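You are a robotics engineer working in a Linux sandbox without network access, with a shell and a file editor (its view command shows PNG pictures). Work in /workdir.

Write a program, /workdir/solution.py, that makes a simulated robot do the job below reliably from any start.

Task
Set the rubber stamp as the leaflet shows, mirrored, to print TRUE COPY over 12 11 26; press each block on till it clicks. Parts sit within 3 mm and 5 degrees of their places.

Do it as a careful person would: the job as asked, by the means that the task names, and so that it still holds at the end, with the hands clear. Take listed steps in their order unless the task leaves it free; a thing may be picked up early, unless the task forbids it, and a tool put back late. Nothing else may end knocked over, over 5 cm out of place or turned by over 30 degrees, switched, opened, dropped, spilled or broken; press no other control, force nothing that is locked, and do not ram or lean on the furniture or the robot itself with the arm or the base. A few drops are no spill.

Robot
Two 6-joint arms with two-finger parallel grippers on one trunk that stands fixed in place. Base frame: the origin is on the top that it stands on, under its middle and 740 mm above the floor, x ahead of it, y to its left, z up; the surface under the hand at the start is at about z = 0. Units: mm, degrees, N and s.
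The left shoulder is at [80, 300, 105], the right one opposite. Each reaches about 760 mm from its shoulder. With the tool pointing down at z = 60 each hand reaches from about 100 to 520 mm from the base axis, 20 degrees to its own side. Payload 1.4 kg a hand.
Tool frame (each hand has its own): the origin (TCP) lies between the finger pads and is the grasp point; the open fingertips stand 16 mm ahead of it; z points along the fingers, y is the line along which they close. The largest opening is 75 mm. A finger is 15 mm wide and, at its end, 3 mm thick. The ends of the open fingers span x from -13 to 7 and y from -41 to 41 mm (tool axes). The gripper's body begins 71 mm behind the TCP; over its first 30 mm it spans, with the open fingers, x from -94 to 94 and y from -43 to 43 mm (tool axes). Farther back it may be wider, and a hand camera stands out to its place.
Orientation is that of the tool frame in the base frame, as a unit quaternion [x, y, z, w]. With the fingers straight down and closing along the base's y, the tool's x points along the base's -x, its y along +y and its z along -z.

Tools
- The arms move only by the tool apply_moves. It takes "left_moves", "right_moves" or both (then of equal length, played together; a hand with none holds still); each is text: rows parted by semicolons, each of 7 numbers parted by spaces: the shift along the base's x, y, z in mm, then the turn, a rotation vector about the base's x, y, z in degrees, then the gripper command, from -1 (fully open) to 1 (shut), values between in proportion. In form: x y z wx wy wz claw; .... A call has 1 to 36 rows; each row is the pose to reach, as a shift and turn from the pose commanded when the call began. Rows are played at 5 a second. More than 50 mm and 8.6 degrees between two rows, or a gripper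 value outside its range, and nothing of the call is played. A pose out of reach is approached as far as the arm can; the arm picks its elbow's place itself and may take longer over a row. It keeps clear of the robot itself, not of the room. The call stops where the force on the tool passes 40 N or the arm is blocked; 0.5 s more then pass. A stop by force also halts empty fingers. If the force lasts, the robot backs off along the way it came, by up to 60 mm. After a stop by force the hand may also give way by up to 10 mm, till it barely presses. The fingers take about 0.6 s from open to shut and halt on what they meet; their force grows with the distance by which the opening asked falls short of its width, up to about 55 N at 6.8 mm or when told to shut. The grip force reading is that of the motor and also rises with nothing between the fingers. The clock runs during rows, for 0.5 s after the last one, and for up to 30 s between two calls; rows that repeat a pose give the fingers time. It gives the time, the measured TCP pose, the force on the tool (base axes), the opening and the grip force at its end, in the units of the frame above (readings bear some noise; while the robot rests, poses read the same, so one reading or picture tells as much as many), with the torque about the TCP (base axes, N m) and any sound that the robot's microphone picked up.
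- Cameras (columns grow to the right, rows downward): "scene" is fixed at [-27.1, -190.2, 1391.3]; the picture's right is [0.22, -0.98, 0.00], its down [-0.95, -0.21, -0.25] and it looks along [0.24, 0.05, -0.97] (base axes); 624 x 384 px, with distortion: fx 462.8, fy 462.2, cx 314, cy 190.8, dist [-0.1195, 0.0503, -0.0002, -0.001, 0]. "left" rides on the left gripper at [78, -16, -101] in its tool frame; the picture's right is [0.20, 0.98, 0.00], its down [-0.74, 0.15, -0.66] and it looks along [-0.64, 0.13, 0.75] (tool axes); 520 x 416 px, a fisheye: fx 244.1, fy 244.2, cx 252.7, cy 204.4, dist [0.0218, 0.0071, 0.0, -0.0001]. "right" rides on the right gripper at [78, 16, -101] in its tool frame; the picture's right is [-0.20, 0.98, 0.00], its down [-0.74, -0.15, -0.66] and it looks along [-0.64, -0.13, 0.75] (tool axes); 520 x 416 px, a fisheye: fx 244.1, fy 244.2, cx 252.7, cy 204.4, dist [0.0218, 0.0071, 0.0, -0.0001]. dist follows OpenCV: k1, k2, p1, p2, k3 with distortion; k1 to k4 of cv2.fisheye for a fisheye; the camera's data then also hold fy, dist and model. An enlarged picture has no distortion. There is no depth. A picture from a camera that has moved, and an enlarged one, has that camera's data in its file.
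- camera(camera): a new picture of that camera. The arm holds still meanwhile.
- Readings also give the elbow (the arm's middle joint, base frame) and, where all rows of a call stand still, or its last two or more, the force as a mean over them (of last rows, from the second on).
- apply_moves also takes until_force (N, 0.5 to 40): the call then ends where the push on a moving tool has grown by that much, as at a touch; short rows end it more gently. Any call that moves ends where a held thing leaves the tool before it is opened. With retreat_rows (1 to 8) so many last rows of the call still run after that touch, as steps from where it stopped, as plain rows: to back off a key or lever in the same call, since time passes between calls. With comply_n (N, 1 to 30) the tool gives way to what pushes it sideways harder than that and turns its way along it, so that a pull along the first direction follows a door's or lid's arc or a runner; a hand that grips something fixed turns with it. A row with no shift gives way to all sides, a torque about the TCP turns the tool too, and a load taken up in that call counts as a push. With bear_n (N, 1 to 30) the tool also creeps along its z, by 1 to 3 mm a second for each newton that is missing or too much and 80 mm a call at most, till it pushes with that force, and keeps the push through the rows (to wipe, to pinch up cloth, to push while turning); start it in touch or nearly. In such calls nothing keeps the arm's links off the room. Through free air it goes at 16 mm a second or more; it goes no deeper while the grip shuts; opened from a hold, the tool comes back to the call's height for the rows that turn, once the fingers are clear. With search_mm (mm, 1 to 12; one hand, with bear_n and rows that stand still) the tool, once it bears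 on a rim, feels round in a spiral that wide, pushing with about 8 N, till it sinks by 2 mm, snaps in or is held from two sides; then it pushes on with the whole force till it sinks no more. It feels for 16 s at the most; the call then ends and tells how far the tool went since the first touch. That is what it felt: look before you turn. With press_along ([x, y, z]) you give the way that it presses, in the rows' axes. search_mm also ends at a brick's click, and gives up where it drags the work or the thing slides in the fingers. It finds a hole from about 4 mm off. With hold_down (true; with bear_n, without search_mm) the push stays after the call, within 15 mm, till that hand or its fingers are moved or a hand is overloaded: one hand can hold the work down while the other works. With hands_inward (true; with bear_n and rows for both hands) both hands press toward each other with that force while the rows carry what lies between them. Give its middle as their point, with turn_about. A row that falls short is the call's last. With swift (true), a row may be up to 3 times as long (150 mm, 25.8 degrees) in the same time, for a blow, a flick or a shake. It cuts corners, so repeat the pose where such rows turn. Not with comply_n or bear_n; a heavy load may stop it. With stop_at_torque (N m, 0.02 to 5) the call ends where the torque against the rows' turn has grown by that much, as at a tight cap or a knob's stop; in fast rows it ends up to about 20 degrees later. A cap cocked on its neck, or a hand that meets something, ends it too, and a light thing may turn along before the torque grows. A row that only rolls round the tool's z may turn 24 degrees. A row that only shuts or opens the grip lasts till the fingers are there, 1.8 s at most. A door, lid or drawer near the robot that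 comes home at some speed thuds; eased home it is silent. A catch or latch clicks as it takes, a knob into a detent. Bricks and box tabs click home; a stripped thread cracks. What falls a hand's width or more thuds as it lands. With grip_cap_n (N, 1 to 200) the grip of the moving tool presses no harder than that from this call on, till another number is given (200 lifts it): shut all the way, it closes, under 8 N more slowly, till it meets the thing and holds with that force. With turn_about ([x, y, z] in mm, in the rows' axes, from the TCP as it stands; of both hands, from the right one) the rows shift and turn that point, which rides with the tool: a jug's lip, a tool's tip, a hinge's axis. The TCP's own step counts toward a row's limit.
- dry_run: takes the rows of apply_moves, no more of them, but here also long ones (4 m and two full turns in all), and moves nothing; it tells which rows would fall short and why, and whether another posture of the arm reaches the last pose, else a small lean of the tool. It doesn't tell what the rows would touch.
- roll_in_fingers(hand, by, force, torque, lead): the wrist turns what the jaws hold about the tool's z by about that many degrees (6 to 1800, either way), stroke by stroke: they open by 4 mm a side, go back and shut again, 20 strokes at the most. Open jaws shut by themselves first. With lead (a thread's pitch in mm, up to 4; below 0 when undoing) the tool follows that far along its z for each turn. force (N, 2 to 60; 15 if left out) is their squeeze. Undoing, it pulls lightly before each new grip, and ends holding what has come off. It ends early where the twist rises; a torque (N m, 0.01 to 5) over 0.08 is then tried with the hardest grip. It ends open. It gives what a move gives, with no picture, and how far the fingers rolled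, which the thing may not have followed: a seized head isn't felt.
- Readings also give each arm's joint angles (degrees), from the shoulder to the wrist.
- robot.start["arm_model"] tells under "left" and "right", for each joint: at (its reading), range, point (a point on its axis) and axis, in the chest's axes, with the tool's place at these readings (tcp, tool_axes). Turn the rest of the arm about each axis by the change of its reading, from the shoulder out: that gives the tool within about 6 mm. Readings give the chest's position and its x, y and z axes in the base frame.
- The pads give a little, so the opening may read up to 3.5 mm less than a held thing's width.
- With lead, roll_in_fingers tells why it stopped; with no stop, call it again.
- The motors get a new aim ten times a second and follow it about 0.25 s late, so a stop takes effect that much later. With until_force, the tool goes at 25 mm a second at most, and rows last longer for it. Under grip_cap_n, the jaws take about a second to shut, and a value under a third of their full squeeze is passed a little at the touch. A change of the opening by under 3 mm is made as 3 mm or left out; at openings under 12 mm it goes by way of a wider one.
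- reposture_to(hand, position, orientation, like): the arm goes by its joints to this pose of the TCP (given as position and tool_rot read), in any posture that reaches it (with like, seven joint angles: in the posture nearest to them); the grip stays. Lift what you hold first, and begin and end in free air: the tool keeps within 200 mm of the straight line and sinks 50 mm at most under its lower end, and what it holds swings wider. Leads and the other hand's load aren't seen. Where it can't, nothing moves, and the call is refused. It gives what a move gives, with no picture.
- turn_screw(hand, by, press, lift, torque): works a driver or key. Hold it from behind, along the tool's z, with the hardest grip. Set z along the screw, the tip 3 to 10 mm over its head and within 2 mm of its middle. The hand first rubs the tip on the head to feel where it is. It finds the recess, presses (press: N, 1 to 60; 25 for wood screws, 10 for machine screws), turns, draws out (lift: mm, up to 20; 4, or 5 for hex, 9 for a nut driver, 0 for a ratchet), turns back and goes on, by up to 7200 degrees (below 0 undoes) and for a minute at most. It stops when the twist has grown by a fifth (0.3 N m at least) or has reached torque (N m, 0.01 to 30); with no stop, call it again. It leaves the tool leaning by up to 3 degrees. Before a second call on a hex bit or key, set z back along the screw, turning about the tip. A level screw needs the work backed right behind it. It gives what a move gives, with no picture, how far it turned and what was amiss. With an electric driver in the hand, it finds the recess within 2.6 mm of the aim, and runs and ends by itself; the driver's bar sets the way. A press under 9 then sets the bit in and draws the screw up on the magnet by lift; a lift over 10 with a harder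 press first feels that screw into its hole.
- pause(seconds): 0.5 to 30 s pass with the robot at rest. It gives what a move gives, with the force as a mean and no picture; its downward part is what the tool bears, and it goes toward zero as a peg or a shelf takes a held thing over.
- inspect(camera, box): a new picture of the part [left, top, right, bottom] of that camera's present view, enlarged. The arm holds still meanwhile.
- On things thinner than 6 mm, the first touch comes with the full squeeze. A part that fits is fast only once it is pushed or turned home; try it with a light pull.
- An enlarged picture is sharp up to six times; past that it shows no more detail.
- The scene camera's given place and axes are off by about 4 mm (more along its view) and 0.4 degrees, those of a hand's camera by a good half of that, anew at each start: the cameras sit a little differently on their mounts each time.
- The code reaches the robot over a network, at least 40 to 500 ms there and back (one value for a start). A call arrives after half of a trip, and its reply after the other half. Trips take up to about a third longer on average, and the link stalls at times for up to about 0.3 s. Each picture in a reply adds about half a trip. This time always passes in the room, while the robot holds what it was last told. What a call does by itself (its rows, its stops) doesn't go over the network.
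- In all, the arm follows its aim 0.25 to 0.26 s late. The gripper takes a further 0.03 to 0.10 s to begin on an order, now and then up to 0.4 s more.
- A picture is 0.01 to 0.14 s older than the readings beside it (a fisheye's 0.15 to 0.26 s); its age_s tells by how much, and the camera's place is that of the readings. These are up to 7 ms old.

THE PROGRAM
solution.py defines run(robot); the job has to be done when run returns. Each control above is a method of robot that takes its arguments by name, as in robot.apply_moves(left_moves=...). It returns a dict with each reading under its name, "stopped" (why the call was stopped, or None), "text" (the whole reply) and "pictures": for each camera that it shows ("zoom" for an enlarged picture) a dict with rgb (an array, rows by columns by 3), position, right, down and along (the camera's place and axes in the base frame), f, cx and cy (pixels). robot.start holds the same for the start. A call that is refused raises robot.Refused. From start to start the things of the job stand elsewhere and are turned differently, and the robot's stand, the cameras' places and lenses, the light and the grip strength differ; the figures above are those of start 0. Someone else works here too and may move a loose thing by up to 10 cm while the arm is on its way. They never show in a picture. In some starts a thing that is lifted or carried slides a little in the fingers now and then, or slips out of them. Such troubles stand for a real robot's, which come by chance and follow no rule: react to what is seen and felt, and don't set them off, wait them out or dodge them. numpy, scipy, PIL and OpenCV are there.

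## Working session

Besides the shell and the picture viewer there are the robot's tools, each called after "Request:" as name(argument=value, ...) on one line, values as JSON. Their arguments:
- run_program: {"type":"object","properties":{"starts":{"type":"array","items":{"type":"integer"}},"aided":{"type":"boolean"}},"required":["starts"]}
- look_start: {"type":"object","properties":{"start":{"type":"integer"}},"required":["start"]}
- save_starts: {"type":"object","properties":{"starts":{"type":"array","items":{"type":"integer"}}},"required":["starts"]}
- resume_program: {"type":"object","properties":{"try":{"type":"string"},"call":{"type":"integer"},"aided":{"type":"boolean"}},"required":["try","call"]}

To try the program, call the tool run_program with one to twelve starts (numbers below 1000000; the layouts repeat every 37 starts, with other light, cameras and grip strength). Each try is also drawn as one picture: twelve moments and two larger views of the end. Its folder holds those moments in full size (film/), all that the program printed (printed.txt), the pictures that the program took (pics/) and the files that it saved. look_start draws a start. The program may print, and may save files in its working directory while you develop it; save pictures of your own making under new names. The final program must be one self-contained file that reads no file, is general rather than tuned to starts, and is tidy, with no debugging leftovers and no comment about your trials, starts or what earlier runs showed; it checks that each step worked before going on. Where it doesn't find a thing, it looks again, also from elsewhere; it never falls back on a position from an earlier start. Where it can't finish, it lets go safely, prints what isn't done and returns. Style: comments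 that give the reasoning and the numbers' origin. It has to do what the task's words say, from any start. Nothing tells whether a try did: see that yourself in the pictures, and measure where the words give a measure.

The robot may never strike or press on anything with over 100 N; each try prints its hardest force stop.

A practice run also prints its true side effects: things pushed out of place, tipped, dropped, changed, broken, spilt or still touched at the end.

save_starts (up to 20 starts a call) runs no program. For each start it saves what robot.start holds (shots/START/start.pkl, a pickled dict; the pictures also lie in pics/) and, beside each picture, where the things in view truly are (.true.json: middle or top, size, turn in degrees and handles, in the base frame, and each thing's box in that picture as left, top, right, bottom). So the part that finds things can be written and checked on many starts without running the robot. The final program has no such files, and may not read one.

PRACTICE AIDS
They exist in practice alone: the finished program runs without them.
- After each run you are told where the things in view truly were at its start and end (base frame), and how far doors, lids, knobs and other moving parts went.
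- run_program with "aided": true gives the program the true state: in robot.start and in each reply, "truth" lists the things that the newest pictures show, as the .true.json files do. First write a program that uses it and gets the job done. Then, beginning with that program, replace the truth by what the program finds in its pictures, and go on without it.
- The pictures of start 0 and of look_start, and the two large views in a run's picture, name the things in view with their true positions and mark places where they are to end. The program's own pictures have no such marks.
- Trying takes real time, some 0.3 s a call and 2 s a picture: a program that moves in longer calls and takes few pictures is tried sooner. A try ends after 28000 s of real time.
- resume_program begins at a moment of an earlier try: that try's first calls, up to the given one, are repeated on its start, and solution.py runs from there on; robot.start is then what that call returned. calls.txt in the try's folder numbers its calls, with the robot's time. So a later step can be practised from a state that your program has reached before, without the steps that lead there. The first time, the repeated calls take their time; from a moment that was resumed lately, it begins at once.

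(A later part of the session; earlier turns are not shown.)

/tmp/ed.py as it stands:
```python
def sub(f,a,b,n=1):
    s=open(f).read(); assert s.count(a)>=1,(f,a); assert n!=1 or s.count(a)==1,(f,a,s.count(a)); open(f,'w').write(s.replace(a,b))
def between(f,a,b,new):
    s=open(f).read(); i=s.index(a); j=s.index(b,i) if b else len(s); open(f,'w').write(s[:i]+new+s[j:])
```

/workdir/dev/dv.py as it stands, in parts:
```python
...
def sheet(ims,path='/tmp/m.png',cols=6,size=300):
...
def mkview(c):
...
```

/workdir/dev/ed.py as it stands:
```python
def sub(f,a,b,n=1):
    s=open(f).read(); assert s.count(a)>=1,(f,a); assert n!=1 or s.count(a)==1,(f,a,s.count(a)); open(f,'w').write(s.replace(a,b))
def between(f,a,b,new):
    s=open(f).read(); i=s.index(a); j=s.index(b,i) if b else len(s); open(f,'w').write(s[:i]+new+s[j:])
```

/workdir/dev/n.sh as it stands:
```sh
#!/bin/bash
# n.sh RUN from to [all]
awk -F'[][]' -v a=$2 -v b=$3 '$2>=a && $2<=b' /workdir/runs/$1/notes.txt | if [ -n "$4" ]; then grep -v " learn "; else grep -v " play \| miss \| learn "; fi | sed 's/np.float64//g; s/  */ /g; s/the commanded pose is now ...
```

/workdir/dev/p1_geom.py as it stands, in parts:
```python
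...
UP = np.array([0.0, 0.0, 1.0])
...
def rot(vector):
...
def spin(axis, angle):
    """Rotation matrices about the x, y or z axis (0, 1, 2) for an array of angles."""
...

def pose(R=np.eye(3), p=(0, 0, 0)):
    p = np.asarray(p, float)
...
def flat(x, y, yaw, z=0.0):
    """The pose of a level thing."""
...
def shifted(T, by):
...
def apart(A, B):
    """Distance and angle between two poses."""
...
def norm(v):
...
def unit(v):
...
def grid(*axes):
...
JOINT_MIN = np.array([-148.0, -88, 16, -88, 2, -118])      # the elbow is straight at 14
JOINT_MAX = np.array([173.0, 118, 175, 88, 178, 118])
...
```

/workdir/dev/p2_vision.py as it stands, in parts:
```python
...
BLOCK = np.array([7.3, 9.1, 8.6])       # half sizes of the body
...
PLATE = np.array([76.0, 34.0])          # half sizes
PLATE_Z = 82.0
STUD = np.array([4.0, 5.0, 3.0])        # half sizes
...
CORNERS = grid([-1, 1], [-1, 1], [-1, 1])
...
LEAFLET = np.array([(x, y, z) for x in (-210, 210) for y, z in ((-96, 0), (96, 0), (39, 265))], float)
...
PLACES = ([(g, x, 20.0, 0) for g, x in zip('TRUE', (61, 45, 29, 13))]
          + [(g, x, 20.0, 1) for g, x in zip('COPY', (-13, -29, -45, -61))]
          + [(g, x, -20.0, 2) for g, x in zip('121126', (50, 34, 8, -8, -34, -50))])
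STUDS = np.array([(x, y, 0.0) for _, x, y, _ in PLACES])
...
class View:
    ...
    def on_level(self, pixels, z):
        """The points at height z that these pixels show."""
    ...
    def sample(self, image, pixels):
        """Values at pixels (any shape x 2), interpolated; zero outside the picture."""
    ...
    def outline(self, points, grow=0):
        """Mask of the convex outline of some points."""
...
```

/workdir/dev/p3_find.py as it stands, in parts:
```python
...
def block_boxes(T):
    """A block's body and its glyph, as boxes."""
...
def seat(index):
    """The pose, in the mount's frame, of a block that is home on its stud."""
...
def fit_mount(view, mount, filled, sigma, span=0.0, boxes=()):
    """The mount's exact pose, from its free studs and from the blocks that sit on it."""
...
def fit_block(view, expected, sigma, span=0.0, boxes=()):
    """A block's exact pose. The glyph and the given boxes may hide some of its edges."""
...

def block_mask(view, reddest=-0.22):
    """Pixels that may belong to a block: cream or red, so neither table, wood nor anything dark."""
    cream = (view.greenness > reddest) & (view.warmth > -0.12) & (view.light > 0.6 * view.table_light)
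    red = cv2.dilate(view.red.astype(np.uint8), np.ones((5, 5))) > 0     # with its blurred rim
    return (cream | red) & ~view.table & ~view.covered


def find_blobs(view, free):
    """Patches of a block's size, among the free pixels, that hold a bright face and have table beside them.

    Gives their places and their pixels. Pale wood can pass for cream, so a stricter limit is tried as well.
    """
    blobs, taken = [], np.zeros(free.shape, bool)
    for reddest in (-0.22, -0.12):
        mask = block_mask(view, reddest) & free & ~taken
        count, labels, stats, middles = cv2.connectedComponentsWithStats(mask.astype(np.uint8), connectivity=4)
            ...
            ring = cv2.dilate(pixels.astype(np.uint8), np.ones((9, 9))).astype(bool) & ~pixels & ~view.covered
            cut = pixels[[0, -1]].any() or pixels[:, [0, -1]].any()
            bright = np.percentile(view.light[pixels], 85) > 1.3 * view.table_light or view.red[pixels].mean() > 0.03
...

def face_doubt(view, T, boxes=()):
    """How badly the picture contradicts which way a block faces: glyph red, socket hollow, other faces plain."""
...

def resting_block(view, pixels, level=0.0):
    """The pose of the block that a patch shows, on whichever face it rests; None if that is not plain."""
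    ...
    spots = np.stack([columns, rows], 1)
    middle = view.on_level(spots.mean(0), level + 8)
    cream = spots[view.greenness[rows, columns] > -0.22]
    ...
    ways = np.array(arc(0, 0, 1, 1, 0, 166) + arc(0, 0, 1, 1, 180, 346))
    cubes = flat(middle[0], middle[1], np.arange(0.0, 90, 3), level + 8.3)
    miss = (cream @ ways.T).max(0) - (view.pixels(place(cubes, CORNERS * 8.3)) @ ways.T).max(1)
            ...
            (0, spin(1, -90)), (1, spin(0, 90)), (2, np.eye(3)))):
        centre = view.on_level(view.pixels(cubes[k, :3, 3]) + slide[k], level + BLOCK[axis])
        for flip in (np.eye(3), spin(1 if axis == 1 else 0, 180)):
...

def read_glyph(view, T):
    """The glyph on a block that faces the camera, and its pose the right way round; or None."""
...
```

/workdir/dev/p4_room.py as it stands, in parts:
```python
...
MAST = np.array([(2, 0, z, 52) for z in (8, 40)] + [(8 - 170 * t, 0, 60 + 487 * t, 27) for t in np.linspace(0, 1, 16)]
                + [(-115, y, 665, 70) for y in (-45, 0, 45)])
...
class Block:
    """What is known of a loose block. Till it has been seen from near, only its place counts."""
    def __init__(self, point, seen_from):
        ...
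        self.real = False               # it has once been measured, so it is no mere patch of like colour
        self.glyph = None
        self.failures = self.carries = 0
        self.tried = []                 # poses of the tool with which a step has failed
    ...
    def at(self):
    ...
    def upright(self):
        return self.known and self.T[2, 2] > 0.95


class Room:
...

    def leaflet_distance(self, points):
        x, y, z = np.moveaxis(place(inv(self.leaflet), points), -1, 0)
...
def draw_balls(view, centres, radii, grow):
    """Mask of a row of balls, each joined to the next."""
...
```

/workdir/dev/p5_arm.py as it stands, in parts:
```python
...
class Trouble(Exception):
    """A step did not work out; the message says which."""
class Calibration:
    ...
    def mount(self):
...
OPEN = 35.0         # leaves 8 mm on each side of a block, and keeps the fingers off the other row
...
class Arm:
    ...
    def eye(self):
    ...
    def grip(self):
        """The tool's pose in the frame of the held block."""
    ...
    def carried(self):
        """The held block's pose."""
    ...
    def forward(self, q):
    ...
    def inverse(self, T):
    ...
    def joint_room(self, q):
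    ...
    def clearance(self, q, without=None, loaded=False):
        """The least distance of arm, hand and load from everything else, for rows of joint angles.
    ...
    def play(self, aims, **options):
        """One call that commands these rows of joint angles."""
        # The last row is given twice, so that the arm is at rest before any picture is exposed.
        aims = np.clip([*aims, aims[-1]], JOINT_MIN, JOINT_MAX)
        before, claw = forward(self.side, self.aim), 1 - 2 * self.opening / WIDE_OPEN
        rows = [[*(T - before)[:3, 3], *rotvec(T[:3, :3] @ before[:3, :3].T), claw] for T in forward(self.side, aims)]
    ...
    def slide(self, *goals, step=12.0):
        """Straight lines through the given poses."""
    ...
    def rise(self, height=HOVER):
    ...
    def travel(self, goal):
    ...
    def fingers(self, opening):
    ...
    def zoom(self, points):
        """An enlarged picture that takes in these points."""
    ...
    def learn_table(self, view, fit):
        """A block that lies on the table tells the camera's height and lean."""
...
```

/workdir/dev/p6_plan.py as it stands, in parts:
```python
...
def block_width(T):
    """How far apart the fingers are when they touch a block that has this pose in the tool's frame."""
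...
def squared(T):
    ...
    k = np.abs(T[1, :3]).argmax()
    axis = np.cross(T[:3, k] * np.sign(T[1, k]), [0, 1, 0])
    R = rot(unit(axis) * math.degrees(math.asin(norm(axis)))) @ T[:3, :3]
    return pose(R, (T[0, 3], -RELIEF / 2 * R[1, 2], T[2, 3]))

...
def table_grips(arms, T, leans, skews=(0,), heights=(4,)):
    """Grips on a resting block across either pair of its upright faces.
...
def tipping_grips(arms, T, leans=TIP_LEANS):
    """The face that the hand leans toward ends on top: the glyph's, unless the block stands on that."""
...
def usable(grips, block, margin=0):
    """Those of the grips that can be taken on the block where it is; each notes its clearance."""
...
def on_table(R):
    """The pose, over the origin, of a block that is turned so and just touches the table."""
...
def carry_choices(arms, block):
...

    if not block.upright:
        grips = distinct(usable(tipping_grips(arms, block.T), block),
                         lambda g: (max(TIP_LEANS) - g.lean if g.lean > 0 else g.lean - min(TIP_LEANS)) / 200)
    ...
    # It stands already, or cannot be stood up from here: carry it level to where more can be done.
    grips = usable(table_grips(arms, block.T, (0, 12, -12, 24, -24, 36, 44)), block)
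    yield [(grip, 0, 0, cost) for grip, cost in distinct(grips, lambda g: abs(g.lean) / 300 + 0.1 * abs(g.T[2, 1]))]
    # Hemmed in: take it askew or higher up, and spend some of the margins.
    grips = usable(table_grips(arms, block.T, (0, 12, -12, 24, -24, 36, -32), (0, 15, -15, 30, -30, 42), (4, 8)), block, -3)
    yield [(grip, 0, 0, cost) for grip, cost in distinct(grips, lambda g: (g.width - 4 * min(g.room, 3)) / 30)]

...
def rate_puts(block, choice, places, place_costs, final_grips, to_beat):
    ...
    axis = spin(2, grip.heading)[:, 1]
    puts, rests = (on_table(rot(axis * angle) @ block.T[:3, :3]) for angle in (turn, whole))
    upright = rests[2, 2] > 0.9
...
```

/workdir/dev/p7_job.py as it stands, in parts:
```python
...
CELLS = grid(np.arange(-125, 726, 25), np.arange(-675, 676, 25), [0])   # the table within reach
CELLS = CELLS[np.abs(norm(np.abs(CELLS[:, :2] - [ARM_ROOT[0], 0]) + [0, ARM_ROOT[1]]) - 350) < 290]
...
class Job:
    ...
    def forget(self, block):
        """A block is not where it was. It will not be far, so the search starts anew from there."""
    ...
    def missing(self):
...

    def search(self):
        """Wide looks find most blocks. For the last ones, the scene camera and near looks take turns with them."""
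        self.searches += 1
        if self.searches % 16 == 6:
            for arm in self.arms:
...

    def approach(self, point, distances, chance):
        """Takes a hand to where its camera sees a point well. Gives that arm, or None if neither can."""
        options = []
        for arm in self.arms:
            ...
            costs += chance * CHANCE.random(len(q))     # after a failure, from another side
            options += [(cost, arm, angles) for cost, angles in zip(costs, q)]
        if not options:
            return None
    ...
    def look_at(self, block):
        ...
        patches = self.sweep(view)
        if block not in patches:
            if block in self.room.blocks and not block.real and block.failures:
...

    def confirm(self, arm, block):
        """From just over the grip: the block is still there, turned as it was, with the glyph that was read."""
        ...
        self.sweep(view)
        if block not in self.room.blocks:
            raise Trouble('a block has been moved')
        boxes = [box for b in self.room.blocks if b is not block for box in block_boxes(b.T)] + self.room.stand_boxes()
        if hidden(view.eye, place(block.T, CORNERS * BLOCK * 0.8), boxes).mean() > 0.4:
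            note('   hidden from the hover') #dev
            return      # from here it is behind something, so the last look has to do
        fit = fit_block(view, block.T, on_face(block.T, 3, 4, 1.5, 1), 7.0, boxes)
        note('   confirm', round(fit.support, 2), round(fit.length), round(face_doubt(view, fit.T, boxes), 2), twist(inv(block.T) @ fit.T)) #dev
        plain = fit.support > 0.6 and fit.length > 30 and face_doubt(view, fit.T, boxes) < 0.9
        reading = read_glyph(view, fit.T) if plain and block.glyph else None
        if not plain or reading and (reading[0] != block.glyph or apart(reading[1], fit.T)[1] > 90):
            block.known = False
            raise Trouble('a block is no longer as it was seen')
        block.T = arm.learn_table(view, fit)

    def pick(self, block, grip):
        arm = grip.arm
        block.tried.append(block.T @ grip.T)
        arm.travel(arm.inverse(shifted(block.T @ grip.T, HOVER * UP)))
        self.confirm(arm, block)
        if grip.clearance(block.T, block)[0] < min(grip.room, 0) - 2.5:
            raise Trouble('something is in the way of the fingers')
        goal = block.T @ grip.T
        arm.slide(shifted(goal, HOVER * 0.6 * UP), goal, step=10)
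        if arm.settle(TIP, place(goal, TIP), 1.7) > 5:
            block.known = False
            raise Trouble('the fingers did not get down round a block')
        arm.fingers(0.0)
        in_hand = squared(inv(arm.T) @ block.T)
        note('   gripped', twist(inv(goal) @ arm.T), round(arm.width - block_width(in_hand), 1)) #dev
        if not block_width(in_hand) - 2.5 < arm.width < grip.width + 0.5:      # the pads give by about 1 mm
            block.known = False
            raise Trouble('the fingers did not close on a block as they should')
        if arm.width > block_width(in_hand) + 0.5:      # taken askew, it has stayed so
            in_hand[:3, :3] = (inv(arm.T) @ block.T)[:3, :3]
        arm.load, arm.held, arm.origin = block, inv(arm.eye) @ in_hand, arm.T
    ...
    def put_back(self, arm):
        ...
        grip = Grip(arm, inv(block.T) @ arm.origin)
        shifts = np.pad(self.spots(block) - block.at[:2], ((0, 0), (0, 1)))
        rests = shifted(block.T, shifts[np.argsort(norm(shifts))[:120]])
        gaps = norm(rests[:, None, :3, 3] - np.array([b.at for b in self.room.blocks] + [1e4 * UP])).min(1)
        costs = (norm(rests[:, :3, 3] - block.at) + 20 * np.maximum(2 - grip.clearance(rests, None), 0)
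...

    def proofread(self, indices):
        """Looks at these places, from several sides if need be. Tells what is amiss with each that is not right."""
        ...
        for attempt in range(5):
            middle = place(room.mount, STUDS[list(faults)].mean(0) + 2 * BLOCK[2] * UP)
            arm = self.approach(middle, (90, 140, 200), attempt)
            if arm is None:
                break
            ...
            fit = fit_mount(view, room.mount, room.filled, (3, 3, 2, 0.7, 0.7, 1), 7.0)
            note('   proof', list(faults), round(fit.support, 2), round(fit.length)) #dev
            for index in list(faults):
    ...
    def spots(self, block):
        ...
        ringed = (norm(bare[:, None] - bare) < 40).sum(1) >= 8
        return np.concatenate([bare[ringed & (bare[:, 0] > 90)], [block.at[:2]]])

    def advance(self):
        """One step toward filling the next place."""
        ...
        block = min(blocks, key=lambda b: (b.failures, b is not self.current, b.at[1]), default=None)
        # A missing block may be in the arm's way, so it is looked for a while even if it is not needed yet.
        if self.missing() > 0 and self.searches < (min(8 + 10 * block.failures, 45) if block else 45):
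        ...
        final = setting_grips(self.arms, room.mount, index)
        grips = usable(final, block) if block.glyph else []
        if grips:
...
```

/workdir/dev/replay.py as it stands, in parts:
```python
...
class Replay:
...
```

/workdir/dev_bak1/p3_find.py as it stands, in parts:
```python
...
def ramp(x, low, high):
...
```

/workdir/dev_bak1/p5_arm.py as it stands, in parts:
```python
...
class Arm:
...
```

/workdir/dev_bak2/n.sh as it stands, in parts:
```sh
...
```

```bash
cd /workdir/dev; bash n.sh 023_start18 255 266 | grep -v settle; bash n.sh 023_start18 456 464 | grep "off\|held\|gripped\|confirm";  bash n.sh 023_start18 335 339 a; echo; bash n.sh 023_start4 262 272 a; echo; grep "new block\|survey\|peer\|tiles\|TROUBLE" ../runs/023_start7/notes.txt | sed 's/  */ /g' | cut -c1-70 | awk '{printf "%s; ",$0}' | sed 's/\.[0-9]*//g; s/survey [a-z]* \[[^]]*\]/S/g'
```

```text
[257] SET 0 T left 180 0 pecks 1 force 19
[258] mount 0.77 181 [ 0.14 -0.56 -0.46 0.01 -0.38 -0.21] [0.13 0.09 0.44 0.35 0.36 0.12]
[258] glyph T 1 0.97 ('1', -1) 0.868
[260] confirm 0.99 98 0.0 [ 0.61 -1.03 -0.78 -0.09 -0.02 0.19]
[260] glyph R 1 0.954 ('P', 1) 0.857
[263] gripped [ 0.5 -0.25 0.68 -0.06 0.14 0.2 ] -1.1
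[266] mount 0.8 197 [-0.01 0.24 -1.03 -0.2 0.11 0.04] [0.13 0.07 0.17 0.16 0.11 0.05]
[266] held 0.95 45 [-1.17 0.16 0.66 -0.14 -2.3 -0.06] [0.77 0.17 0.87 0.9 0.73 0.88]
[266] off [-7.26 -1.33 37.48 -0.12 -2.27 -0.15] tip [-0.56 -0.16 0.2 ] reach 9.1
[266] TROUBLE the block sits badly in the fingers
[459] confirm 0.9 89 0.0 [-1.89 0.9 -1.16 -0.26 1.2 0.23]
[461] gripped [ 0.68 1.06 4.12 -0.48 -0.18 -0.16] -0.7
[464] held 0.79 31 [ 0.13 -0.23 0.93 0.18 -6.58 0.24] [0.94 0.19 0.88 0.97 0.96 1.01]
[464] off [-4.69 -0.87 37.99 -0.31 -6.38 0.02] tip [-2.8 0.23 -3.22] reach 9.6
[335] play left 3 {} lead [ 0.01 1.39 0.45 -1.1 -0.21 0.64] F [-4.1 -0.9 1.4] w 17.8 
[335] miss [-0.07 -0.18 0.06 0.45 -0.07 -0.22] [-1.65 0.37 0.77]
[335] down [-1.65 0.37 -0.23] up [ 1. -0. 0.]
[336] play left 3 {'grip_cap_n': 35.0} lead [-0.02 1.41 0.36 -0.69 -0.2 0.14] F [-1.4 0.6 4.6] w 34.6 
[337] play left 4 {} lead [ 0.02 -1.33 -0.57 0.64 -0.12 0.14] F [ 0.1 0.3 -1.7] w 35.0 
[337] miss [-0.04 0.28 0.06 0.01 -0.08 0. ] [-0.59 0.11 -2.9 ]
[338] play left 21 {} lead [ 0.24 0.6 0.07 0.26 0.46 -0.83] F [-2.6 1.8 -0.3] w 35.0 
[338] miss [ 0.12 0.46 -0.59 0.39 0.04 0.39] [-0.04 -0.91 -1.35]
[339] resting 1.65 1.15 1.0 97 0.0
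[339] look left [625.32 325.08 6.94] up [ 1. -0.02 -0. ]
[339] put 0.13 left lean 43 room 3.3 to [475. 350. 10.32] up [ 0.28 -0. 0.96]
[339] TROUBLE a move of the left arm was refused: row 1 steps farther than a row can; nothing moved

[262] play left 16 {} lead [-0.26 -0.17 0.34 -0.07 -0.41 0.01] F [ 0.3 -1.5 2.4] w 35.3 
[262] miss [ 0.01 -0.09 0.11 -0.3 -0.11 0.4 ] [ 0.73 -0.7 0.25]
[263] play right 18 {} lead [-0.3 0.58 0.42 -0.75 -0.5 0.53] F [-0.2 0.1 0.9] w 35.3 
[263] miss [ 0.1 -0.17 0.21 0.05 0.16 -0.13] [-1.52 -0.17 0.02]
[264] resting 1.25 1.08 0.74 76 0.0
[264] look right [ 119.38 -179.38 7.39] up [ 1. -0.03 0.01]
[264] put 0.28 left lean 43 room 2.1 to [275. 250. 10.28] up [ 0.26 -0.01 0.96]
[265] play right 18 {} lead [ 0.32 -0.2 -0.77 0.71 0.46 -0.21] F [-0.7 -0.5 -1.6] w 35.3 
[265] miss [-0.1 -0.11 0.18 -0. -0.1 -0.2 ] [-0.52 -0.17 -0.58]
[266] play left 21 {} lead [ 0.29 0.62 0.01 -0.63 0.42 0.36] F [0.3 0.8 0.2] w 35.3 
[266] miss [-0.04 -0. 0.43 0.26 0.1 -0. ] [ 0.47 3.26 -2.94]
[267] confirm 0.97 110 0.0 [ 0.97 -0.62 0.76 -0.82 -0.75 -0.7 ]
[268] play left 4 {} lead [0. 0. 0. 0. 0. 0.] F [-1.4 0.8 2.4] w 35.3 
[268] SHORT ["row 1 (row 1: the arm would meet the robot's body; short by 4.0 mm and 1.0 degrees)"]
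[268] miss [-0.16 -1.98 -3.62 5.72 -0.1 0.49] [ 0.49 -1.36 25.83]
[268] TROUBLE the left arm fell short of its aim
[269] in step True [ 0.02 -0.35 -0.49 0.09 -0.21 0.2 ]
[270] play left 4 {} lead [ 0.04 -0.77 -0.82 0.6 -0.12 0.25] F [ 0.1 -0.4 -0.7] w 35.3 
[270] miss [-0.01 0.16 0.41 -0.19 -0.09 -0.05] [-0.15 1.34 -3.42]
[271] play left 20 {} lead [-0.77 -0.17 -0.67 0.61 -0.79 -1.06] F [-0.4 -0.2 -1. ] w 35.3 
[271] miss [ 0.51 -0.09 0.04 -0.18 0.29 0.7 ] [ 0.39 -1.47 0.41]
[272] play right 28 {} lead [ 0.05 0.54 0.59 -0.91 -0.14 0.4 ] F [-0.2 1.1 0.5] w 35.3 
[272] miss [ 0.18 -0.2 0.03 0.2 0.52 -0.01] [ 0.15 -0.64 -1. ]

[36] new block [436 89 8 ] 376; [36] new block [460 -15 8 ] 434; [36] new block [ 473 -129 8 ] 510; [36] S 101 missing 11; [38] new block [ 215 -408 8 ] 594; [38] new block [ 224 -350 8 ] 557; [38] new block [ 202 -166 8 ] 455; [38] new block [ 309 -202 8 ] 508; [38] new block [415 20 8 ] 522; [38] new block [206 187 8 ] 459; [38] new block [281 195 8 ] 487; [38] S 38 missing 4; [41] new block [377 56 8 ] 437; [41] new block [374 100 8 ] 459; [41] new block [449 261 8 ] 579; [41] new block [-117 104 8 ] 607; [235] TROUBLE how a block lies is not plain; [386] TROUBLE a block is not plain to see; [386] S 21 missing 1; [389] S 16 missing 1; [392] S 14 missing 1; [398] scene tiles; [404] S 7 missing 1; [406] S 5 missing 1; [477] S 4 missing 1; [481] peer [ 350 -100 0]; [483] peer [-100 425 0]; [487] S 2 missing 1; [489] peer [275 75 0]; [491] peer [ 25 -200 0]; [493] S 1 missing 1; [496] peer [ 25 -400 0]; [496] peer [ 200 -650 0]; [498] S 1 missing 1; [504] peer [-50 75 0]; [506] S 1 missing 1; [511] new block [-98 82 8 ] 522; [515] TROUBLE a block is not plain to see; [517] peer [-50 75 0]; [519] S 1 missing 1; [523] new block [-95 79 8 ] 519; [527] TROUBLE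 a block is not plain to see; [529] peer [-50 75 0]; [531] S 1 missing 1; [537] peer [ 75 375 0]; [537] peer [-100 0 0]; [539] S 0 missing 1; [544] scene tiles; [550] peer [ 525 -150 0]; [552] S 0 missing 1; [554] peer [250 25 0]; [557] peer [475 275 0]; [559] S 0 missing 1; [562] peer [ 350 -100 0]; [566] peer [ -25 -350 0]; [566] S 0 missing 1; [568] peer [ 50 375 0]; [568] peer [300 75 0]; [571] S 0 missing 1; [574] peer [ 50 -225 0]; [577] peer [ 525 -150 0]; [580] S 0 missing 1; [583] peer [300 -25 0]; [586] new block [ 249 -107 8 ] 247; 
```

```bash
cd /workdir/dev; cat > sw.py <<'EOF'
"""sw.py RUN..: replays, saves every view given to sweep -> /tmp/sw_RUN.pkl"""
import pickle,glob,sys,numpy as np,cv2
sys.path.insert(0,'/workdir/dev')
from replay import Replay,Done
def capture(run,stop=10**9):
    g={'__name__':'x'}; exec(compile(open(f'/workdir/runs/{run}/solution.py').read(),'sol','exec'),g)
    g['note']=lambda *a:None; out=[]; R=Replay(run+'/../'+run,stop); sw=g['Job'].sweep
    def sweep(self,view):
        out.append(dict(k=R.k,kind=sys._getframe(1).f_code.co_name,view=dict(camera=view.camera,covered=np.packbits(view.covered,axis=1)),pic=R.log[R.k-1][2]['pictures']['zoom'],mount=self.room.mount,leaflet=self.room.leaflet,filled=set(self.room.filled),blocks=[(b.T.copy(),b.known) for b in self.room.blocks]))
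        return sw(self,view)
    g['Job'].sweep=sweep
    try: g['_run'](R)
    except Done: pass
    print(run,'replayed',R.k,'of',len(R.log)); return out
for run in sys.argv[1:]: pickle.dump(capture(run),open(f'/tmp/sw_{run}.pkl','wb'))
EOF
export OMP_NUM_THREADS=1; (python3 sw.py 023_start7 & python3 sw.py 023_start4; wait) | grep replayed
cat > /tmp/a.py <<'EOF'
exec(open('dv.py').read())
C=pickle.load(open('/tmp/sw_023_start7.pkl','rb')); p=np.array([249,-109,7.]); ims=[]
print(place(inv(C[0]['mount']),p))
for c in C:
    if c['k']>586: break
    v=mkview(c); r=Room(); r.mount=c['mount']
    if not v.shows(p[None],3)[0] or hidden(v.eye,p[None],r.stand_boxes())[0]: continue
    u=v.pixels(p); h=int(40*v.scale(p)); 
    im=cv2.getRectSubPix(v.raw,(2*h,2*h),tuple(u)); m=cv2.getRectSubPix((np.dstack([block_mask(v),block_mask(v,-0.12),v.table])*255).astype(np.uint8),(2*h,2*h),tuple(u))
    ims.append(np.vstack([im,m])); print(c['k'],c['kind'],(v.eye-p).round(),round(v.scale(p),2))
sheet(ims[:12],cols=6,size=180)
EOF
python3 - < /tmp/a.py
```

```text
023_start4 replayed 676 of 676
023_start7 replayed 804 of 804
[ 87.98 -64.32 -75.  ]
38 survey [-164.  116.  405.] 0.66
41 survey [ 38. -37. 379.] 1.01
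112 look_at [  18. -100.  173.] 3.53
125 look_at [-74.  34. 172.] 4.57
400 search [-540.  419.  859.] 0.71
402 search [-540.  419.  859.] 0.73
404 search [-540.  419.  859.] 0.7
406 survey [-185.  258.  328.] 0.68
483 peer [  82. -128.  221.] 1.75
546 search [-539.  419.  859.] 0.71
548 search [-539.  419.  859.] 0.73
550 search [-539.  419.  859.] 0.7
566 peer [  53. -110.  226.] 2.01
571 peer [-29. 290. 229.] 1.18
586 peer [-77.  65. 227.] 2.31
```

View /tmp/m.png

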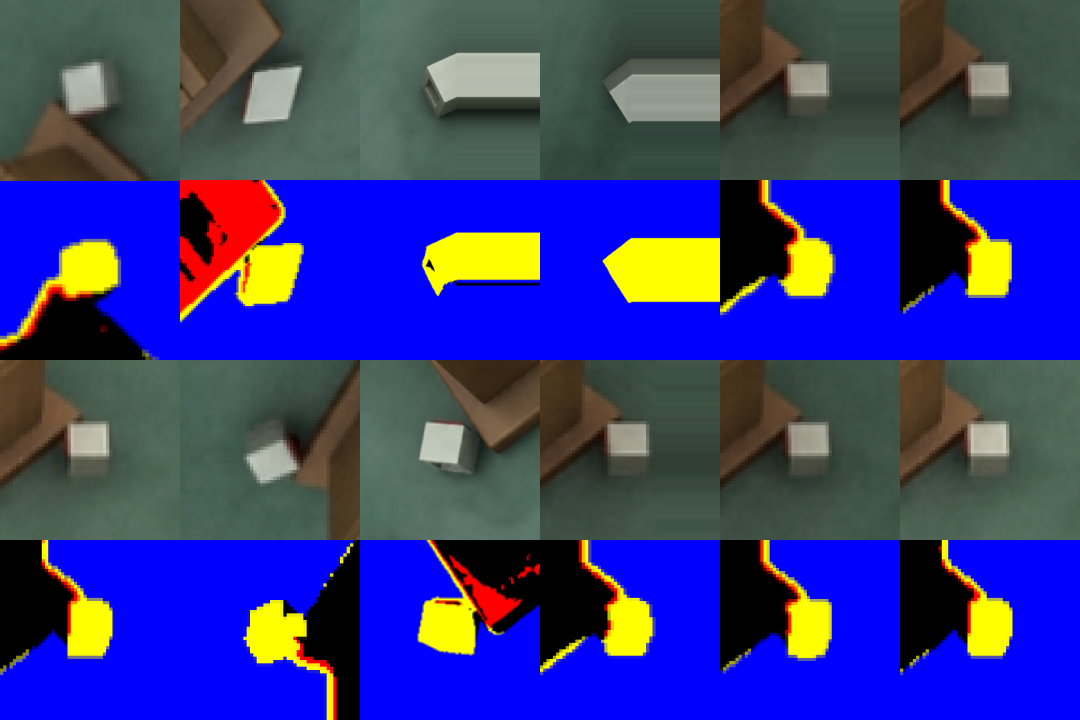

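```bash
cd /workdir/dev; export OMP_NUM_THREADS=1; (python3 sw.py 023_start10 & python3 sw.py 023_start18; wait) | grep replayed
cat > ev_sw.py <<'EOF'
exec(open('dv.py').read())
ims=[];pims=[]
for f in sorted(glob.glob('/tmp/sw_%s*.pkl'%(sys.argv[1] if len(sys.argv)>1 else ''))):
    C=pickle.load(open(f,'rb')); n=miss=0; ph=[]
    ever=np.unique(np.array([T[:3,3].round() for c in C for T,k in c['blocks'] if k]),axis=0)
    for i,c in enumerate(C):
        v=mkview(c); r=Room(); r.mount=c['mount']; r.leaflet=c['leaflet']
        known = v.outline(place(r.leaflet, LEAFLET), 4 * v.scale(r.leaflet[:3, 3]))|v.outline(place(r.mount, grid([-79, 79], [-37, 37], [0, 20])))|draw_balls(v, MAST[:8, :3], MAST[:8, 3], 0)
        reach=max(620,1.6*v.eye[2])
        B=[p for p,_ in find_blobs(v,~known) if norm(CELLS-p).min()<40 and norm(p-v.eye)<reach+30]
        def crop(p):
            u=v.pixels(p); h=int(40*v.scale(p)); return np.vstack([cv2.getRectSubPix(v.raw,(2*h,2*h),tuple(u)),cv2.getRectSubPix((np.dstack([block_mask(v)&~known,block_mask(v,-0.12)&~known,v.table])*255).astype(np.uint8),(2*h,2*h),tuple(u))])
        for T,k in c['blocks']:
            p=T[:3,3]
            if norm(ever-p).min()>8 or norm(p-v.eye)>reach or not v.shows(p+13*CORNERS,1).all() or hidden(v.eye,p+4*CORNERS,r.stand_boxes()).any() or v.sample(known,v.pixels(p+4*CORNERS)).any(): continue
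            n+=1
            if not any(norm(b-p)<14+norm(p-v.eye)/50 for b in B): miss+=1; ims.append(crop(p))
        for b in B:
            if norm(ever-b).min()>14+norm(b-v.eye)/50: ph.append(b[:2].round().astype(int).tolist()); pims.append(crop(b))
    print(f,n,'missed',miss,'phantoms',ph)
sheet(ims[:8]+pims[:8],cols=8,size=140)
EOF
cat > /tmp/a.py <<'EOF'
exec(open('ed.py').read())
f='p3_find.py'
sub(f,"def block_mask(view, reddest=-0.22):","def block_mask(view, reddest=-0.22, dimmest=0.6):")
sub(f,"(view.light > 0.6 * view.table_light)","(view.light > dimmest * view.table_light)")
sub(f,"    return (cream | red) & ~view.table & ~view.covered\n",'''    # Where wood meets table, their colours mix to a thin line of cream; opening takes that away.
    return cv2.morphologyEx(((cream | red) & ~view.table & ~view.covered).astype(np.uint8), cv2.MORPH_OPEN, np.ones((3, 3))) > 0
''')
sub(f,"so a stricter limit is tried as well.","so stricter limits are tried as well.")
sub(f,'''    for reddest in (-0.22, -0.12):
        mask = block_mask(view, reddest)''','''    for limits in ((-0.22, 0.6), (-0.12, 0.6), (-0.12, 1.35)):
        mask = block_mask(view, *limits)''')
EOF
python3 - < /tmp/a.py; python3 ev_sw.py
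```

```text
023_start18 replayed 340 of 729
023_start10 replayed 649 of 649
/tmp/sw_023_start10.pkl 71 missed 0 phantoms [[-44, 43]]
/tmp/sw_023_start18.pkl 46 missed 0 phantoms [[573, 388], [568, 467], [311, 418], [250, -55], [314, 421], [322, 404], [625, 325]]
/tmp/sw_023_start4.pkl 83 missed 1 phantoms [[-42, -44], [-44, 38], [310, -171], [268, -312], [235, -294], [-44, 42], [-120, -83]]
/tmp/sw_023_start7.pkl 135 missed 5 phantoms [[-117, 104], [-97, 81], [-98, 82], [-95, 80]]
```

View /tmp/m.png

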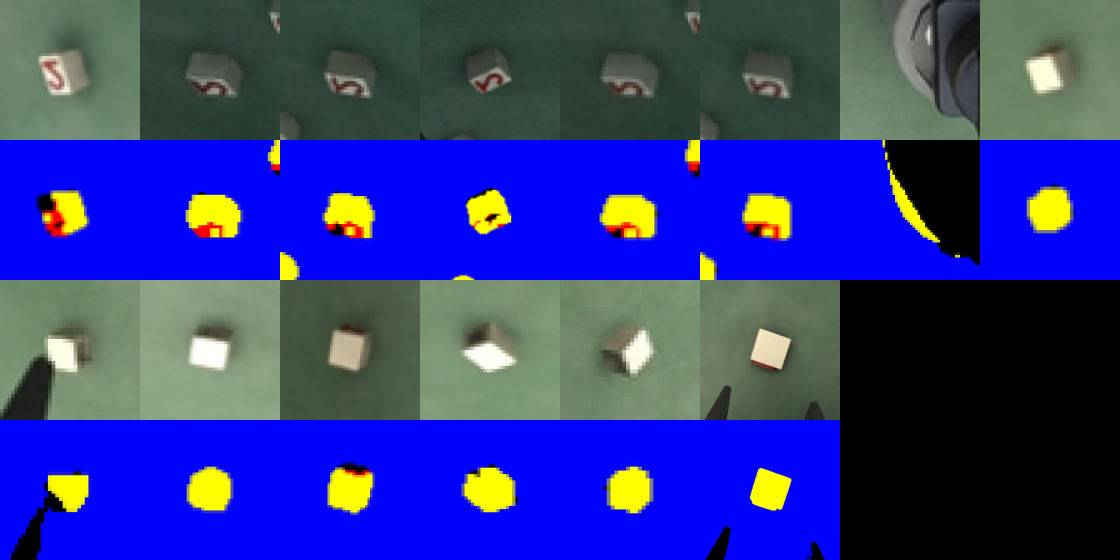

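```bash
cd /workdir/dev; cat > /tmp/a.py <<'EOF'
exec(open('ed.py').read())
f='p3_find.py'
between(f,"            cut = pixels[[0, -1]]","def face_doubt",'''            if pixels[[0, -1]].any() or pixels[:, [0, -1]].any() or view.table[ring].sum() <= 0.25 * ring.sum():
                continue
            bright = np.percentile(view.light[pixels], 85) > 1.3 * np.median(view.light[ring & view.table])
            if bright or view.red[pixels].mean() > 0.03:
                taken |= pixels
                pair = area > 1.5 * 290 * (1.4 * norm(ray[:2]) - ray[2]) and view.scale(point) > 1.5
                blobs += [(view.on_level(np.argwhere(part).mean(0)[::-1], 8), part)
                          for part in (halves(pixels) if pair else [pixels])]
    return blobs


def halves(pixels):
    """A patch cut in two across its length."""
    spots = np.argwhere(pixels)
    length = np.linalg.eigh(np.cov(spots.T))[1][:, 1]
    beyond = (np.moveaxis(np.indices(pixels.shape), 0, -1) - spots.mean(0)) @ length > 0
    return pixels & beyond, pixels & ~beyond


''')
sub(f,"def resting_block(view, pixels, level=0.0):","def resting_block(view, pixels):")
sub(f,"level + 8)","8)"); sub(f,"level + 8.3","8.3"); sub(f,"level + BLOCK","BLOCK")
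sub(f,'''def read_glyph(''','''def stray_block(view, point, boxes):
    """The pose of a block that lies near a point, turned any way and maybe against others; or None."""
    scale = view.scale(point)
    free = ~view.covered & ~np.any([view.outline(place(T, CORNERS * half)) for T, half in boxes if half.max() < 20], 0)
    slope = np.dstack(np.gradient(cv2.GaussianBlur(view.relief, (0, 0), 0.7 * scale))[::-1]) * np.float32(scale)
    inside = (block_mask(view) & free).astype(np.float32)
    # First a like cube is laid on the picture's edges. With its symmetry, 1500 turns come some 7 degrees apart.
    cubes = pose(Rotation.random(1500, 0).as_matrix(), point)
    ribs = grid([-0.7, -0.25, 0.25, 0.7], [-1, 1], [-1, 1])
    ribs = np.concatenate([np.roll(ribs, k, 1) for k in range(3)])
    lengthwise = np.abs(ribs) < 1
    shown = (place(inv(cubes), view.eye)[:, None] * ribs * ~lengthwise > 8.3).any(2)
    uv, core = (view.pixels(place(cubes, points)) for points in (8.3 * ribs, 6 * CORNERS))
    across = unit(view.pixels(place(cubes, 8.3 * ribs + lengthwise)) - uv)[..., ::-1] * [1, -1]
    shifts = grid(range(-8, 9), range(-8, 9))
    scores = np.array([(ramp(np.abs((view.sample(slope, uv + by) * across).sum(2)), 0, 0.8) * shown).sum(1) / 36
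                       + view.sample(inside, core + by).mean(1) for by in scale * shifts])
    ranked = []
    for k, order in itertools.product(np.argsort(-scores.max(0))[:12], itertools.permutations(range(3))):
        R = cubes[k, :3, :3][:, order]
        T = pose(R * np.linalg.det(R), point + view.camera[:3, :2] @ shifts[scores[:, k].argmax()])
        T = min(T, T @ pose(spin(0, 180)), key=lambda each: face_doubt(view, each, boxes))
        fit = fit_block(view, T, (5, 5, 5, 8, 8, 8), 2.0, boxes)
        ranked.append((fit.support + fit.length / 150 - 0.3 * face_doubt(view, fit.T, boxes), fit))
    score, fit = max(ranked, key=lambda entry: entry[0])
    filled = block_mask(view)[view.outline(place(fit.T, CORNERS * BLOCK))].sum() / scale ** 2
    note('   stray', round(score, 2), round(fit.support, 2), round(fit.length), round(filled), fit.T[:3, 3], fit.T[2, :3]) #dev
    return fit if fit.support > 0.55 and score > 0.8 and filled > 200 else None


def find_on_mount(view, mount, filled):
    """The place of a patch of cream on the mount's plate that is neither a stud nor a set block; or None."""
    scale = view.scale(mount[:3, 3])
    mask = block_mask(view, -0.15) & view.outline(place(mount, grid([-83, 83], [-40, 40], [0, 20])))
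    for index, stud in enumerate(STUDS):
        half = BLOCK if index in filled else STUD
        mask &= ~view.outline(place(mount, stud + (CORNERS + UP) * half), scale)
    share = cv2.blur(mask.astype(np.float32), (int(18 * scale),) * 2)
    note('   on mount', round(share.max(), 2)) #dev
    if share.max() < 0.35:      # a block fills that square, less what is masked of it
        return None
    return view.on_level(np.unravel_index(share.argmax(), share.shape)[::-1], PLATE_Z + 11)


def read_glyph(''')
f='p4_room.py'
sub(f,'''        self.glyph = None
''','''        self.stray = False              # it leans, touches another or is on the stand
        self.glyph = None
''')
sub(f,'''        return self.known and self.T[2, 2] > 0.95
''','''        return self.known and not self.stray and self.T[2, 2] > 0.95

    @property
    def level(self):
        """Its pose if it were turned about its middle till the lowest face is level."""
        k = np.abs(self.T[2, :3]).argmax()
        return pose(turn_onto(self.T[:3, k] * np.sign(self.T[2, k]), UP) @ self.T[:3, :3], self.at)
''')
sub(f,'''    def leaflet_distance''','''    def screens(self, block):
        """The boxes that may hide a part of a loose block."""
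        poses = [b.T for b in self.blocks if b is not block] + [self.mount @ seat(k) for k in self.filled]
        return [box for T in poses for box in block_boxes(T)] + self.stand_boxes()

    def leaflet_distance''')
sub('p1_geom.py','''def pose(R=''','''def turn_onto(a, b):
    """The least turn that takes one direction into another."""
    axis = np.cross(a, b)
    return rot(unit(axis) * math.degrees(math.atan2(norm(axis), np.dot(a, b))))


def pose(R=''')
f='p6_plan.py'
between(f,"    axis = np.cross(T[:3, k]","    return pose(R, (T[0, 3]","    R = turn_onto(T[:3, k] * np.sign(T[1, k]), [0, 1, 0]) @ T[:3, :3]\n")
sub(f,"    if not block.upright:\n","    if not block.upright and not block.stray:\n")
sub(f,"tipping_grips(arms, block.T)","tipping_grips(arms, block.level)")
sub(f,"usable(table_grips(arms, block.T, (0, 12, -12, 24, -24, 36, 44))","usable(table_grips(arms, block.level, (0, 12, -12, 24, -24, 36, 44))")
sub(f,"    grips = usable(table_grips(arms, block.T, (0, 12, -12, 24, -24, 36, -32), (0, 15, -15, 30, -30, 42), (4, 8)), block, -3)\n",
"    grips = table_grips(arms, block.level, (0, 12, -12, 24, -24, 36, -32), (0, 15, -15, 30, -30, 42), (4, 8, 11))\n    grips = usable(grips, block, -3)\n")
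sub(f,"rot(axis * angle) @ block.T[:3, :3]","rot(axis * angle) @ block.level[:3, :3]")
f='p5_arm.py'
between(f,"        # The last row is given twice","        before, claw =",'''        way = [self.aim]
        # The last row is given twice, so that the arm is at rest before any picture is exposed.
        for aim in np.clip([*aims, aims[-1]], JOINT_MIN, JOINT_MAX):
            if np.any(np.greater(apart(*forward(self.side, [way[-1], aim])), (48, 8.3))):    # too much for one row
                way.append((way[-1] + aim) / 2)
            way.append(aim)
        aims = way[1:]
''')
f='p7_job.py'
sub(f,'''    def search(self):''','''    def look_over_stand(self):
        """A block may lie close beside the stand, or have fallen on it."""
        room = self.room
        view, fit = self.view_mount(room.mount[:3, 3], 50, self.searches > 1)
        self.sweep(view)
        point = find_on_mount(view, fit.T, room.filled) if fit.support > 0.45 else None
        if point is not None and all(norm(b.at - point) > 20 for b in room.blocks):
            note('   new block on the mount', point) #dev
            room.blocks.append(Block(point, norm(point - view.eye)))

    def search(self):''')
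sub(f,'''        if self.searches % 16 == 6:''','''        if self.searches % 8 == 1:
            self.look_over_stand()
        elif self.searches % 16 == 7:''')
sub(f,'''    def approach(self, point, distances, chance):
        """Takes a hand to where its camera sees a point well. Gives that arm, or None if neither can."""
''','''    def approach(self, point, distances, chance, unlike=None):
        """Takes a hand to where its camera sees a point well, if need be from another side than the view unlike.

        Gives that arm, or None if neither can.
        """
''')
sub(f,'''            options += [(cost, arm, angles) for cost, angles in zip(costs, q)]
''','''            if unlike is not None and len(q):
                costs += 12 * unit(place(arm.forward(q), arm.eye[:3, 3]) - point) @ unit(unlike.eye - point)
            options += [(cost, arm, angles) for cost, angles in zip(costs, q)]
''')
between(f,"        if block not in patches:","    def confirm",'''        if block not in self.room.blocks:
            return
        fit = resting_block(view, patches[block]) if block in patches else None
        if fit is None and not block.failures and block.at[2] < PLATE_Z:
            raise Trouble('how a block lies is not plain')      # most likely it is from another side
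        T = self.place_stray(block, view) if fit is None else arm.learn_table(view, fit)
        if T is None:
            if not block.real and block.failures > (3 if block in patches or block.at[2] > PLATE_Z else 0):
                self.forget(block)
            raise Trouble('a block is not plain to see')
        if T[2, 2] > 0.95 and T[:3, 0] @ block.T[:3, 0] < 0:
            T = T @ pose(spin(2, 180))      # so that an O, which reads either way, keeps its way round
        block.T, block.stray, block.glyph, block.seen_from = T, fit is None, None, norm(block.at - view.eye)
        block.real = block.known = block.fresh = True
        note('look', arm.side, block.at, 'up', block.T[2, :3], 'STRAY' * block.stray) #dev
        if block.upright:
            reading = read_glyph(view, block.T)
            if reading is None:
                raise Trouble('a glyph cannot be read')
            block.glyph, block.T = reading

    def place_stray(self, block, view):
        """The pose of a block that does not lie flat and free, or None. How far off it is takes a second view."""
        boxes = self.room.screens(block)
        first = stray_block(view, block.at, boxes)
        arm = first and self.approach(first.T[:3, 3], (55, 90, 140), block.bother, view)
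        if arm is None:
            return None
        second, ray = arm.zoom(first.T[:3, 3] + 28 * CORNERS), unit(first.T[:3, 3] - view.eye)
        fit = max((fit_block(second, shifted(first.T, along * ray), (1.5, 1.5, 1.5, 4, 4, 4), 3.0, boxes)
                   for along in range(-16, 17, 4)), key=lambda each: each.length)
        note('   second', round(fit.support, 2), round(fit.length), (fit.T - first.T)[:3, 3], ray, apart(fit.T, first.T)[1]) #dev
        return fit.T if fit.support > 0.5 and fit.length > 40 else None

''')
between(f,"        boxes = [box for b in self.room.blocks if b is not block","        if hidden(view.eye","        boxes = self.room.screens(block)\n")
sub(f,"        plain = fit.support > 0.6 and fit.length > 30 and face_doubt(view, fit.T, boxes) < 0.9\n",
"        plain = fit.length > 30 and (fit.support > 0.45 if block.stray else\n                                     fit.support > 0.6 and face_doubt(view, fit.T, boxes) < 0.9)\n")
sub(f,"        block.T = arm.learn_table(view, fit)\n","        block.T = fit.T if block.stray else arm.learn_table(view, fit)\n")
sub(f,"        if not block_width(in_hand) - 2.5 < arm.width < grip.width + 0.5:      # the pads give by about 1 mm\n",
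"        doubt = 4 * block.stray     # which of its sides is the longer is not sure\n        if not block_width(in_hand) - 2.5 - doubt < arm.width < grip.width + 0.5 + doubt:      # the pads give by 1 mm\n")
sub(f,'''        shifts = np.pad(self.spots(block) - block.at[:2], ((0, 0), (0, 1)))
        rests = shifted(block.T, shifts[np.argsort(norm(shifts))[:120]])
''','''        spots = self.spots(block)
        rests = flat(*spots[np.argsort(norm(spots - block.at[:2]))[:120]].T, 0) @ on_table(block.level[:3, :3])
''')
between(f,"            middle = place(room.mount, STUDS[list","            note('   proof'",'''            middle = place(room.mount, STUDS[list(faults)].mean(0) + 2 * BLOCK[2] * UP)
            view, fit = self.view_mount(middle, 0, attempt)
''')
sub(f,'''    def proofread(''','''    def view_mount(self, middle, around, chance):
        """A view of the whole mount and so many mm around it, and the mount's fit in that view."""
        room, arm = self.room, self.approach(middle, (90 + around, 140 + around, 200 + around), chance)
        if arm is None:
            raise Trouble('the mount cannot be looked at')
        view = arm.zoom(place(room.mount, CORNERS * [*PLATE + around, 20]))
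        return view, fit_mount(view, room.mount, room.filled, (3, 3, 2, 0.7, 0.7, 1), 7.0)

    def proofread(''')
sub(f,"        return np.concatenate([bare[ringed & (bare[:, 0] > 90)], [block.at[:2]]])\n",
"        return np.array([*bare[ringed & (bare[:, 0] > 90)], *[block.at[:2]] * (not block.stray)])\n")
between(f,"    def advance(self):","        # A missing block may",'''    def next_block(self, glyph):
        """The block to work on: one that is in the way, else one with this glyph, else one not yet read."""
        loose = self.room.blocks
        blocks = ([b for b in loose if b.at[2] > PLATE_Z and b.failures < 10]
                  or [b for b in loose if b.glyph == glyph] or [b for b in loose if b.glyph is None])
        block = min(blocks, key=lambda b: (b.failures, b is not self.current, b.at[1]), default=None)
        return next((b for b in loose if block and norm(b.at - block.at) < 30 and b.failures < block.failures), block)

    def advance(self):
        """One step toward filling the next place."""
        room, index = self.room, len(self.room.filled)
        block = self.next_block(PLACES[index][0])
''')
sub(f,"usable(final, block) if block.glyph else []","usable(final, block) if block.glyph == PLACES[index][0] else []")
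EOF
python3 - < /tmp/a.py
cat > exp_drop.py <<'EOF'
# experiment: lets blocks go in awkward places
_rng=np.random.default_rng(); _done=set()
def _drop(self,arm,T,why):
    arm.slide(T); note('DROP',why,arm.carried[:3,3],place(inv(self.room.mount),arm.carried[:3,3]))
    arm.fingers(OPEN); arm.rise(); raise Trouble('dropped on purpose')
_offer=Job.offer
def offer(self,arm,index,aside):
    if index in (1,3,5) and index not in _done:
        _done.add(index)
        arm.travel(arm.inverse(self.room.mount @ shifted(seat(index), [-aside, 0, 36]) @ arm.grip))
        _drop(self,arm,self.room.mount @ shifted(seat(index), [-aside-_rng.uniform(0,14), -_rng.uniform(0,22), _rng.uniform(20,34)]) @ arm.grip,'mount')
    if index==6: raise KeyboardInterrupt
    return _offer(self,arm,index,aside)
Job.offer=offer
_put=Job.put_down; _n=[0]
def put_down(self,arm,tool,rest):
    _n[0]+=1
    kind='pair' if _n[0]>=2 and 'pair' not in _done else 'board' if _n[0]>=5 and 'board' not in _done else None
    if kind:
        if kind=='pair': P=[b.at*[1,1,0]+spin(2,a)@[17,0,0] for b in self.room.blocks for a in range(0,360,90)]
        else: P=list(place(self.room.mount,np.r_[grid([-60,0,60],[-53,53],[-82]),grid([-101,101],[-20,20],[-82])]))
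        for p in sorted(P,key=lambda p:norm(p-rest[:3,3])):
            T=shifted(tool,p-rest[:3,3]*[1,1,0]+20*UP); q=arm.inverse(np.array([T,shifted(T,25*UP)]))
            if arm.joint_room(q).min()>4 and arm.clearance(q).min()>-3:
                _done.add(kind); arm.travel(q[1]); _drop(self,arm,T,kind)
    return _put(self,arm,tool,rest)
Job.put_down=put_down
_work=Job.work
def work(self):
    try: return _work(self)
    except KeyboardInterrupt: raise Trouble('end of experiment, missing %d'%(self.missing()-1))
Job.work=work
EOF
./build.sh dev exp_drop.py; python3 ev_sw.py; cat > /tmp/a.py <<'EOF'
exec(open('dv.py').read())
C=[c for c in pickle.load(open('/tmp/cap_021_start2.pkl','rb'))]
for c in [c for c in C if c['kind']=='look_at' and c['T'] is not None][:6]:
    v=mkview(c); t=time.time(); f=stray_block(v,c['T'][:3,3]+[3,-4,2],[]); print(round(time.time()-t,1),(inv(c['T'])@f.T)[:3].round(2).tolist() if f else None)
note=lambda *a:print(a[1],end=' ')
for r in ('021_start2','021_start5','021_start12','021_start21'):
  for c in [c for c in pickle.load(open(f'/tmp/cap_{r}.pkl','rb')) if c['kind']=='see_mount' and not c['boxes']]: find_on_mount(mkview(c),c['T'],c['filled'])
  print()
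EOF
python3 - < /tmp/a.py; python3 kin.py 4
```

```text
2377 ../solution.py
/tmp/sw_023_start10.pkl 71 missed 0 phantoms [[524, 118]]
/tmp/sw_023_start18.pkl 46 missed 0 phantoms [[573, 388], [568, 467], [311, 418], [250, -55], [314, 421], [322, 404], [625, 325]]
/tmp/sw_023_start4.pkl 83 missed 0 phantoms [[310, -171]]
/tmp/sw_023_start7.pkl 135 missed 0 phantoms []
   stray 1.58 0.91 101 429 [ 182.38 -256.72    9.97] [1.   0.02 0.01]
1.7 [[1.0, 0.02, 0.0, -0.29], [-0.02, 1.0, 0.01, 0.21], [-0.0, -0.01, 1.0, 0.15]]
   stray 1.71 0.96 113 437 [ 280.58 -244.31    6.66] [-1. -0. -0.]
1.6 [[-1.0, 0.0, -0.0, -0.03], [-0.0, -1.0, 0.0, 0.01], [-0.0, 0.0, 1.0, -0.03]]
   stray 1.53 0.89 97 379 [ 283.42 -248.8    12.19] [-0.02 -0.03  1.  ]
1.6 [[-1.0, 0.02, -0.01, -0.88], [-0.02, -1.0, -0.03, -0.28], [-0.01, -0.03, 1.0, 2.28]]
   stray 1.73 0.99 111 420 [ 391.94 -230.08    6.91] [ 1. -0.  0.]
1.7 [[1.0, -0.0, 0.0, 0.09], [0.0, 1.0, 0.0, 0.01], [-0.0, -0.0, 1.0, -0.04]]
   stray 1.52 0.87 98 386 [ 392.52 -232.81    8.91] [0.01 0.   1.  ]
1.8 [[1.0, -0.0, -0.0, -0.3], [0.0, 1.0, -0.0, 0.03], [0.0, 0.0, 1.0, 0.79]]
   stray 1.87 0.95 137 412 [ 461.8  -197.51    6.58] [-1.    0.    0.01]
1.6 [[-1.0, 0.0, 0.0, 0.18], [-0.0, -1.0, -0.0, -0.08], [0.0, -0.0, 1.0, -0.03]]
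1.0 1.0 0.96 1.0 1.0 1.0 1.0 1.0 0.79 1.0 0.27 0.77 0.22 0.58 
0.0 0.0 0.17 0.31 0.24 0.86 0.76 0.73 0.01 0.0 0.06 0.09 0.72 0.23 
1.0 1.0 1.0 1.0 0.98 0.96 1.0 1.0 0.3 0.29 0.26 0.33 0.35 0.23 
1.0 0.66 1.0 1.0 0.82 1.0 1.0 1.0 0.79 0.71 0.65 0.41 0.62 0.04 
4 set 14 carries 19 t 26 10 []
```

```bash
cd /workdir/dev; cat > /tmp/a.py <<'EOF'
exec(open('dv.py').read())
ims=[]
for r in ('023_start7','023_start10','023_start4','023_start18'):
    s,L=pickle.load(open(f'../runs/{r}/log.pkl','rb'))
    P=[cv2.imdecode(np.frombuffer(x[2]['pictures']['zoom']['rgb'],np.uint8),1) for x in L if x[0]=='inspect']
    ims+=[P[7],P[-1]]
for r in ('021_start2','021_start12','021_start21','021_start14'):
  ims.append(mkview([c for c in pickle.load(open(f'/tmp/cap_{r}.pkl','rb')) if c['kind']=='see_mount' and not c['boxes']][4]).raw)
sheet(ims,cols=4,size=270)
EOF
python3 - < /tmp/a.py
```

```text
(no output)
```

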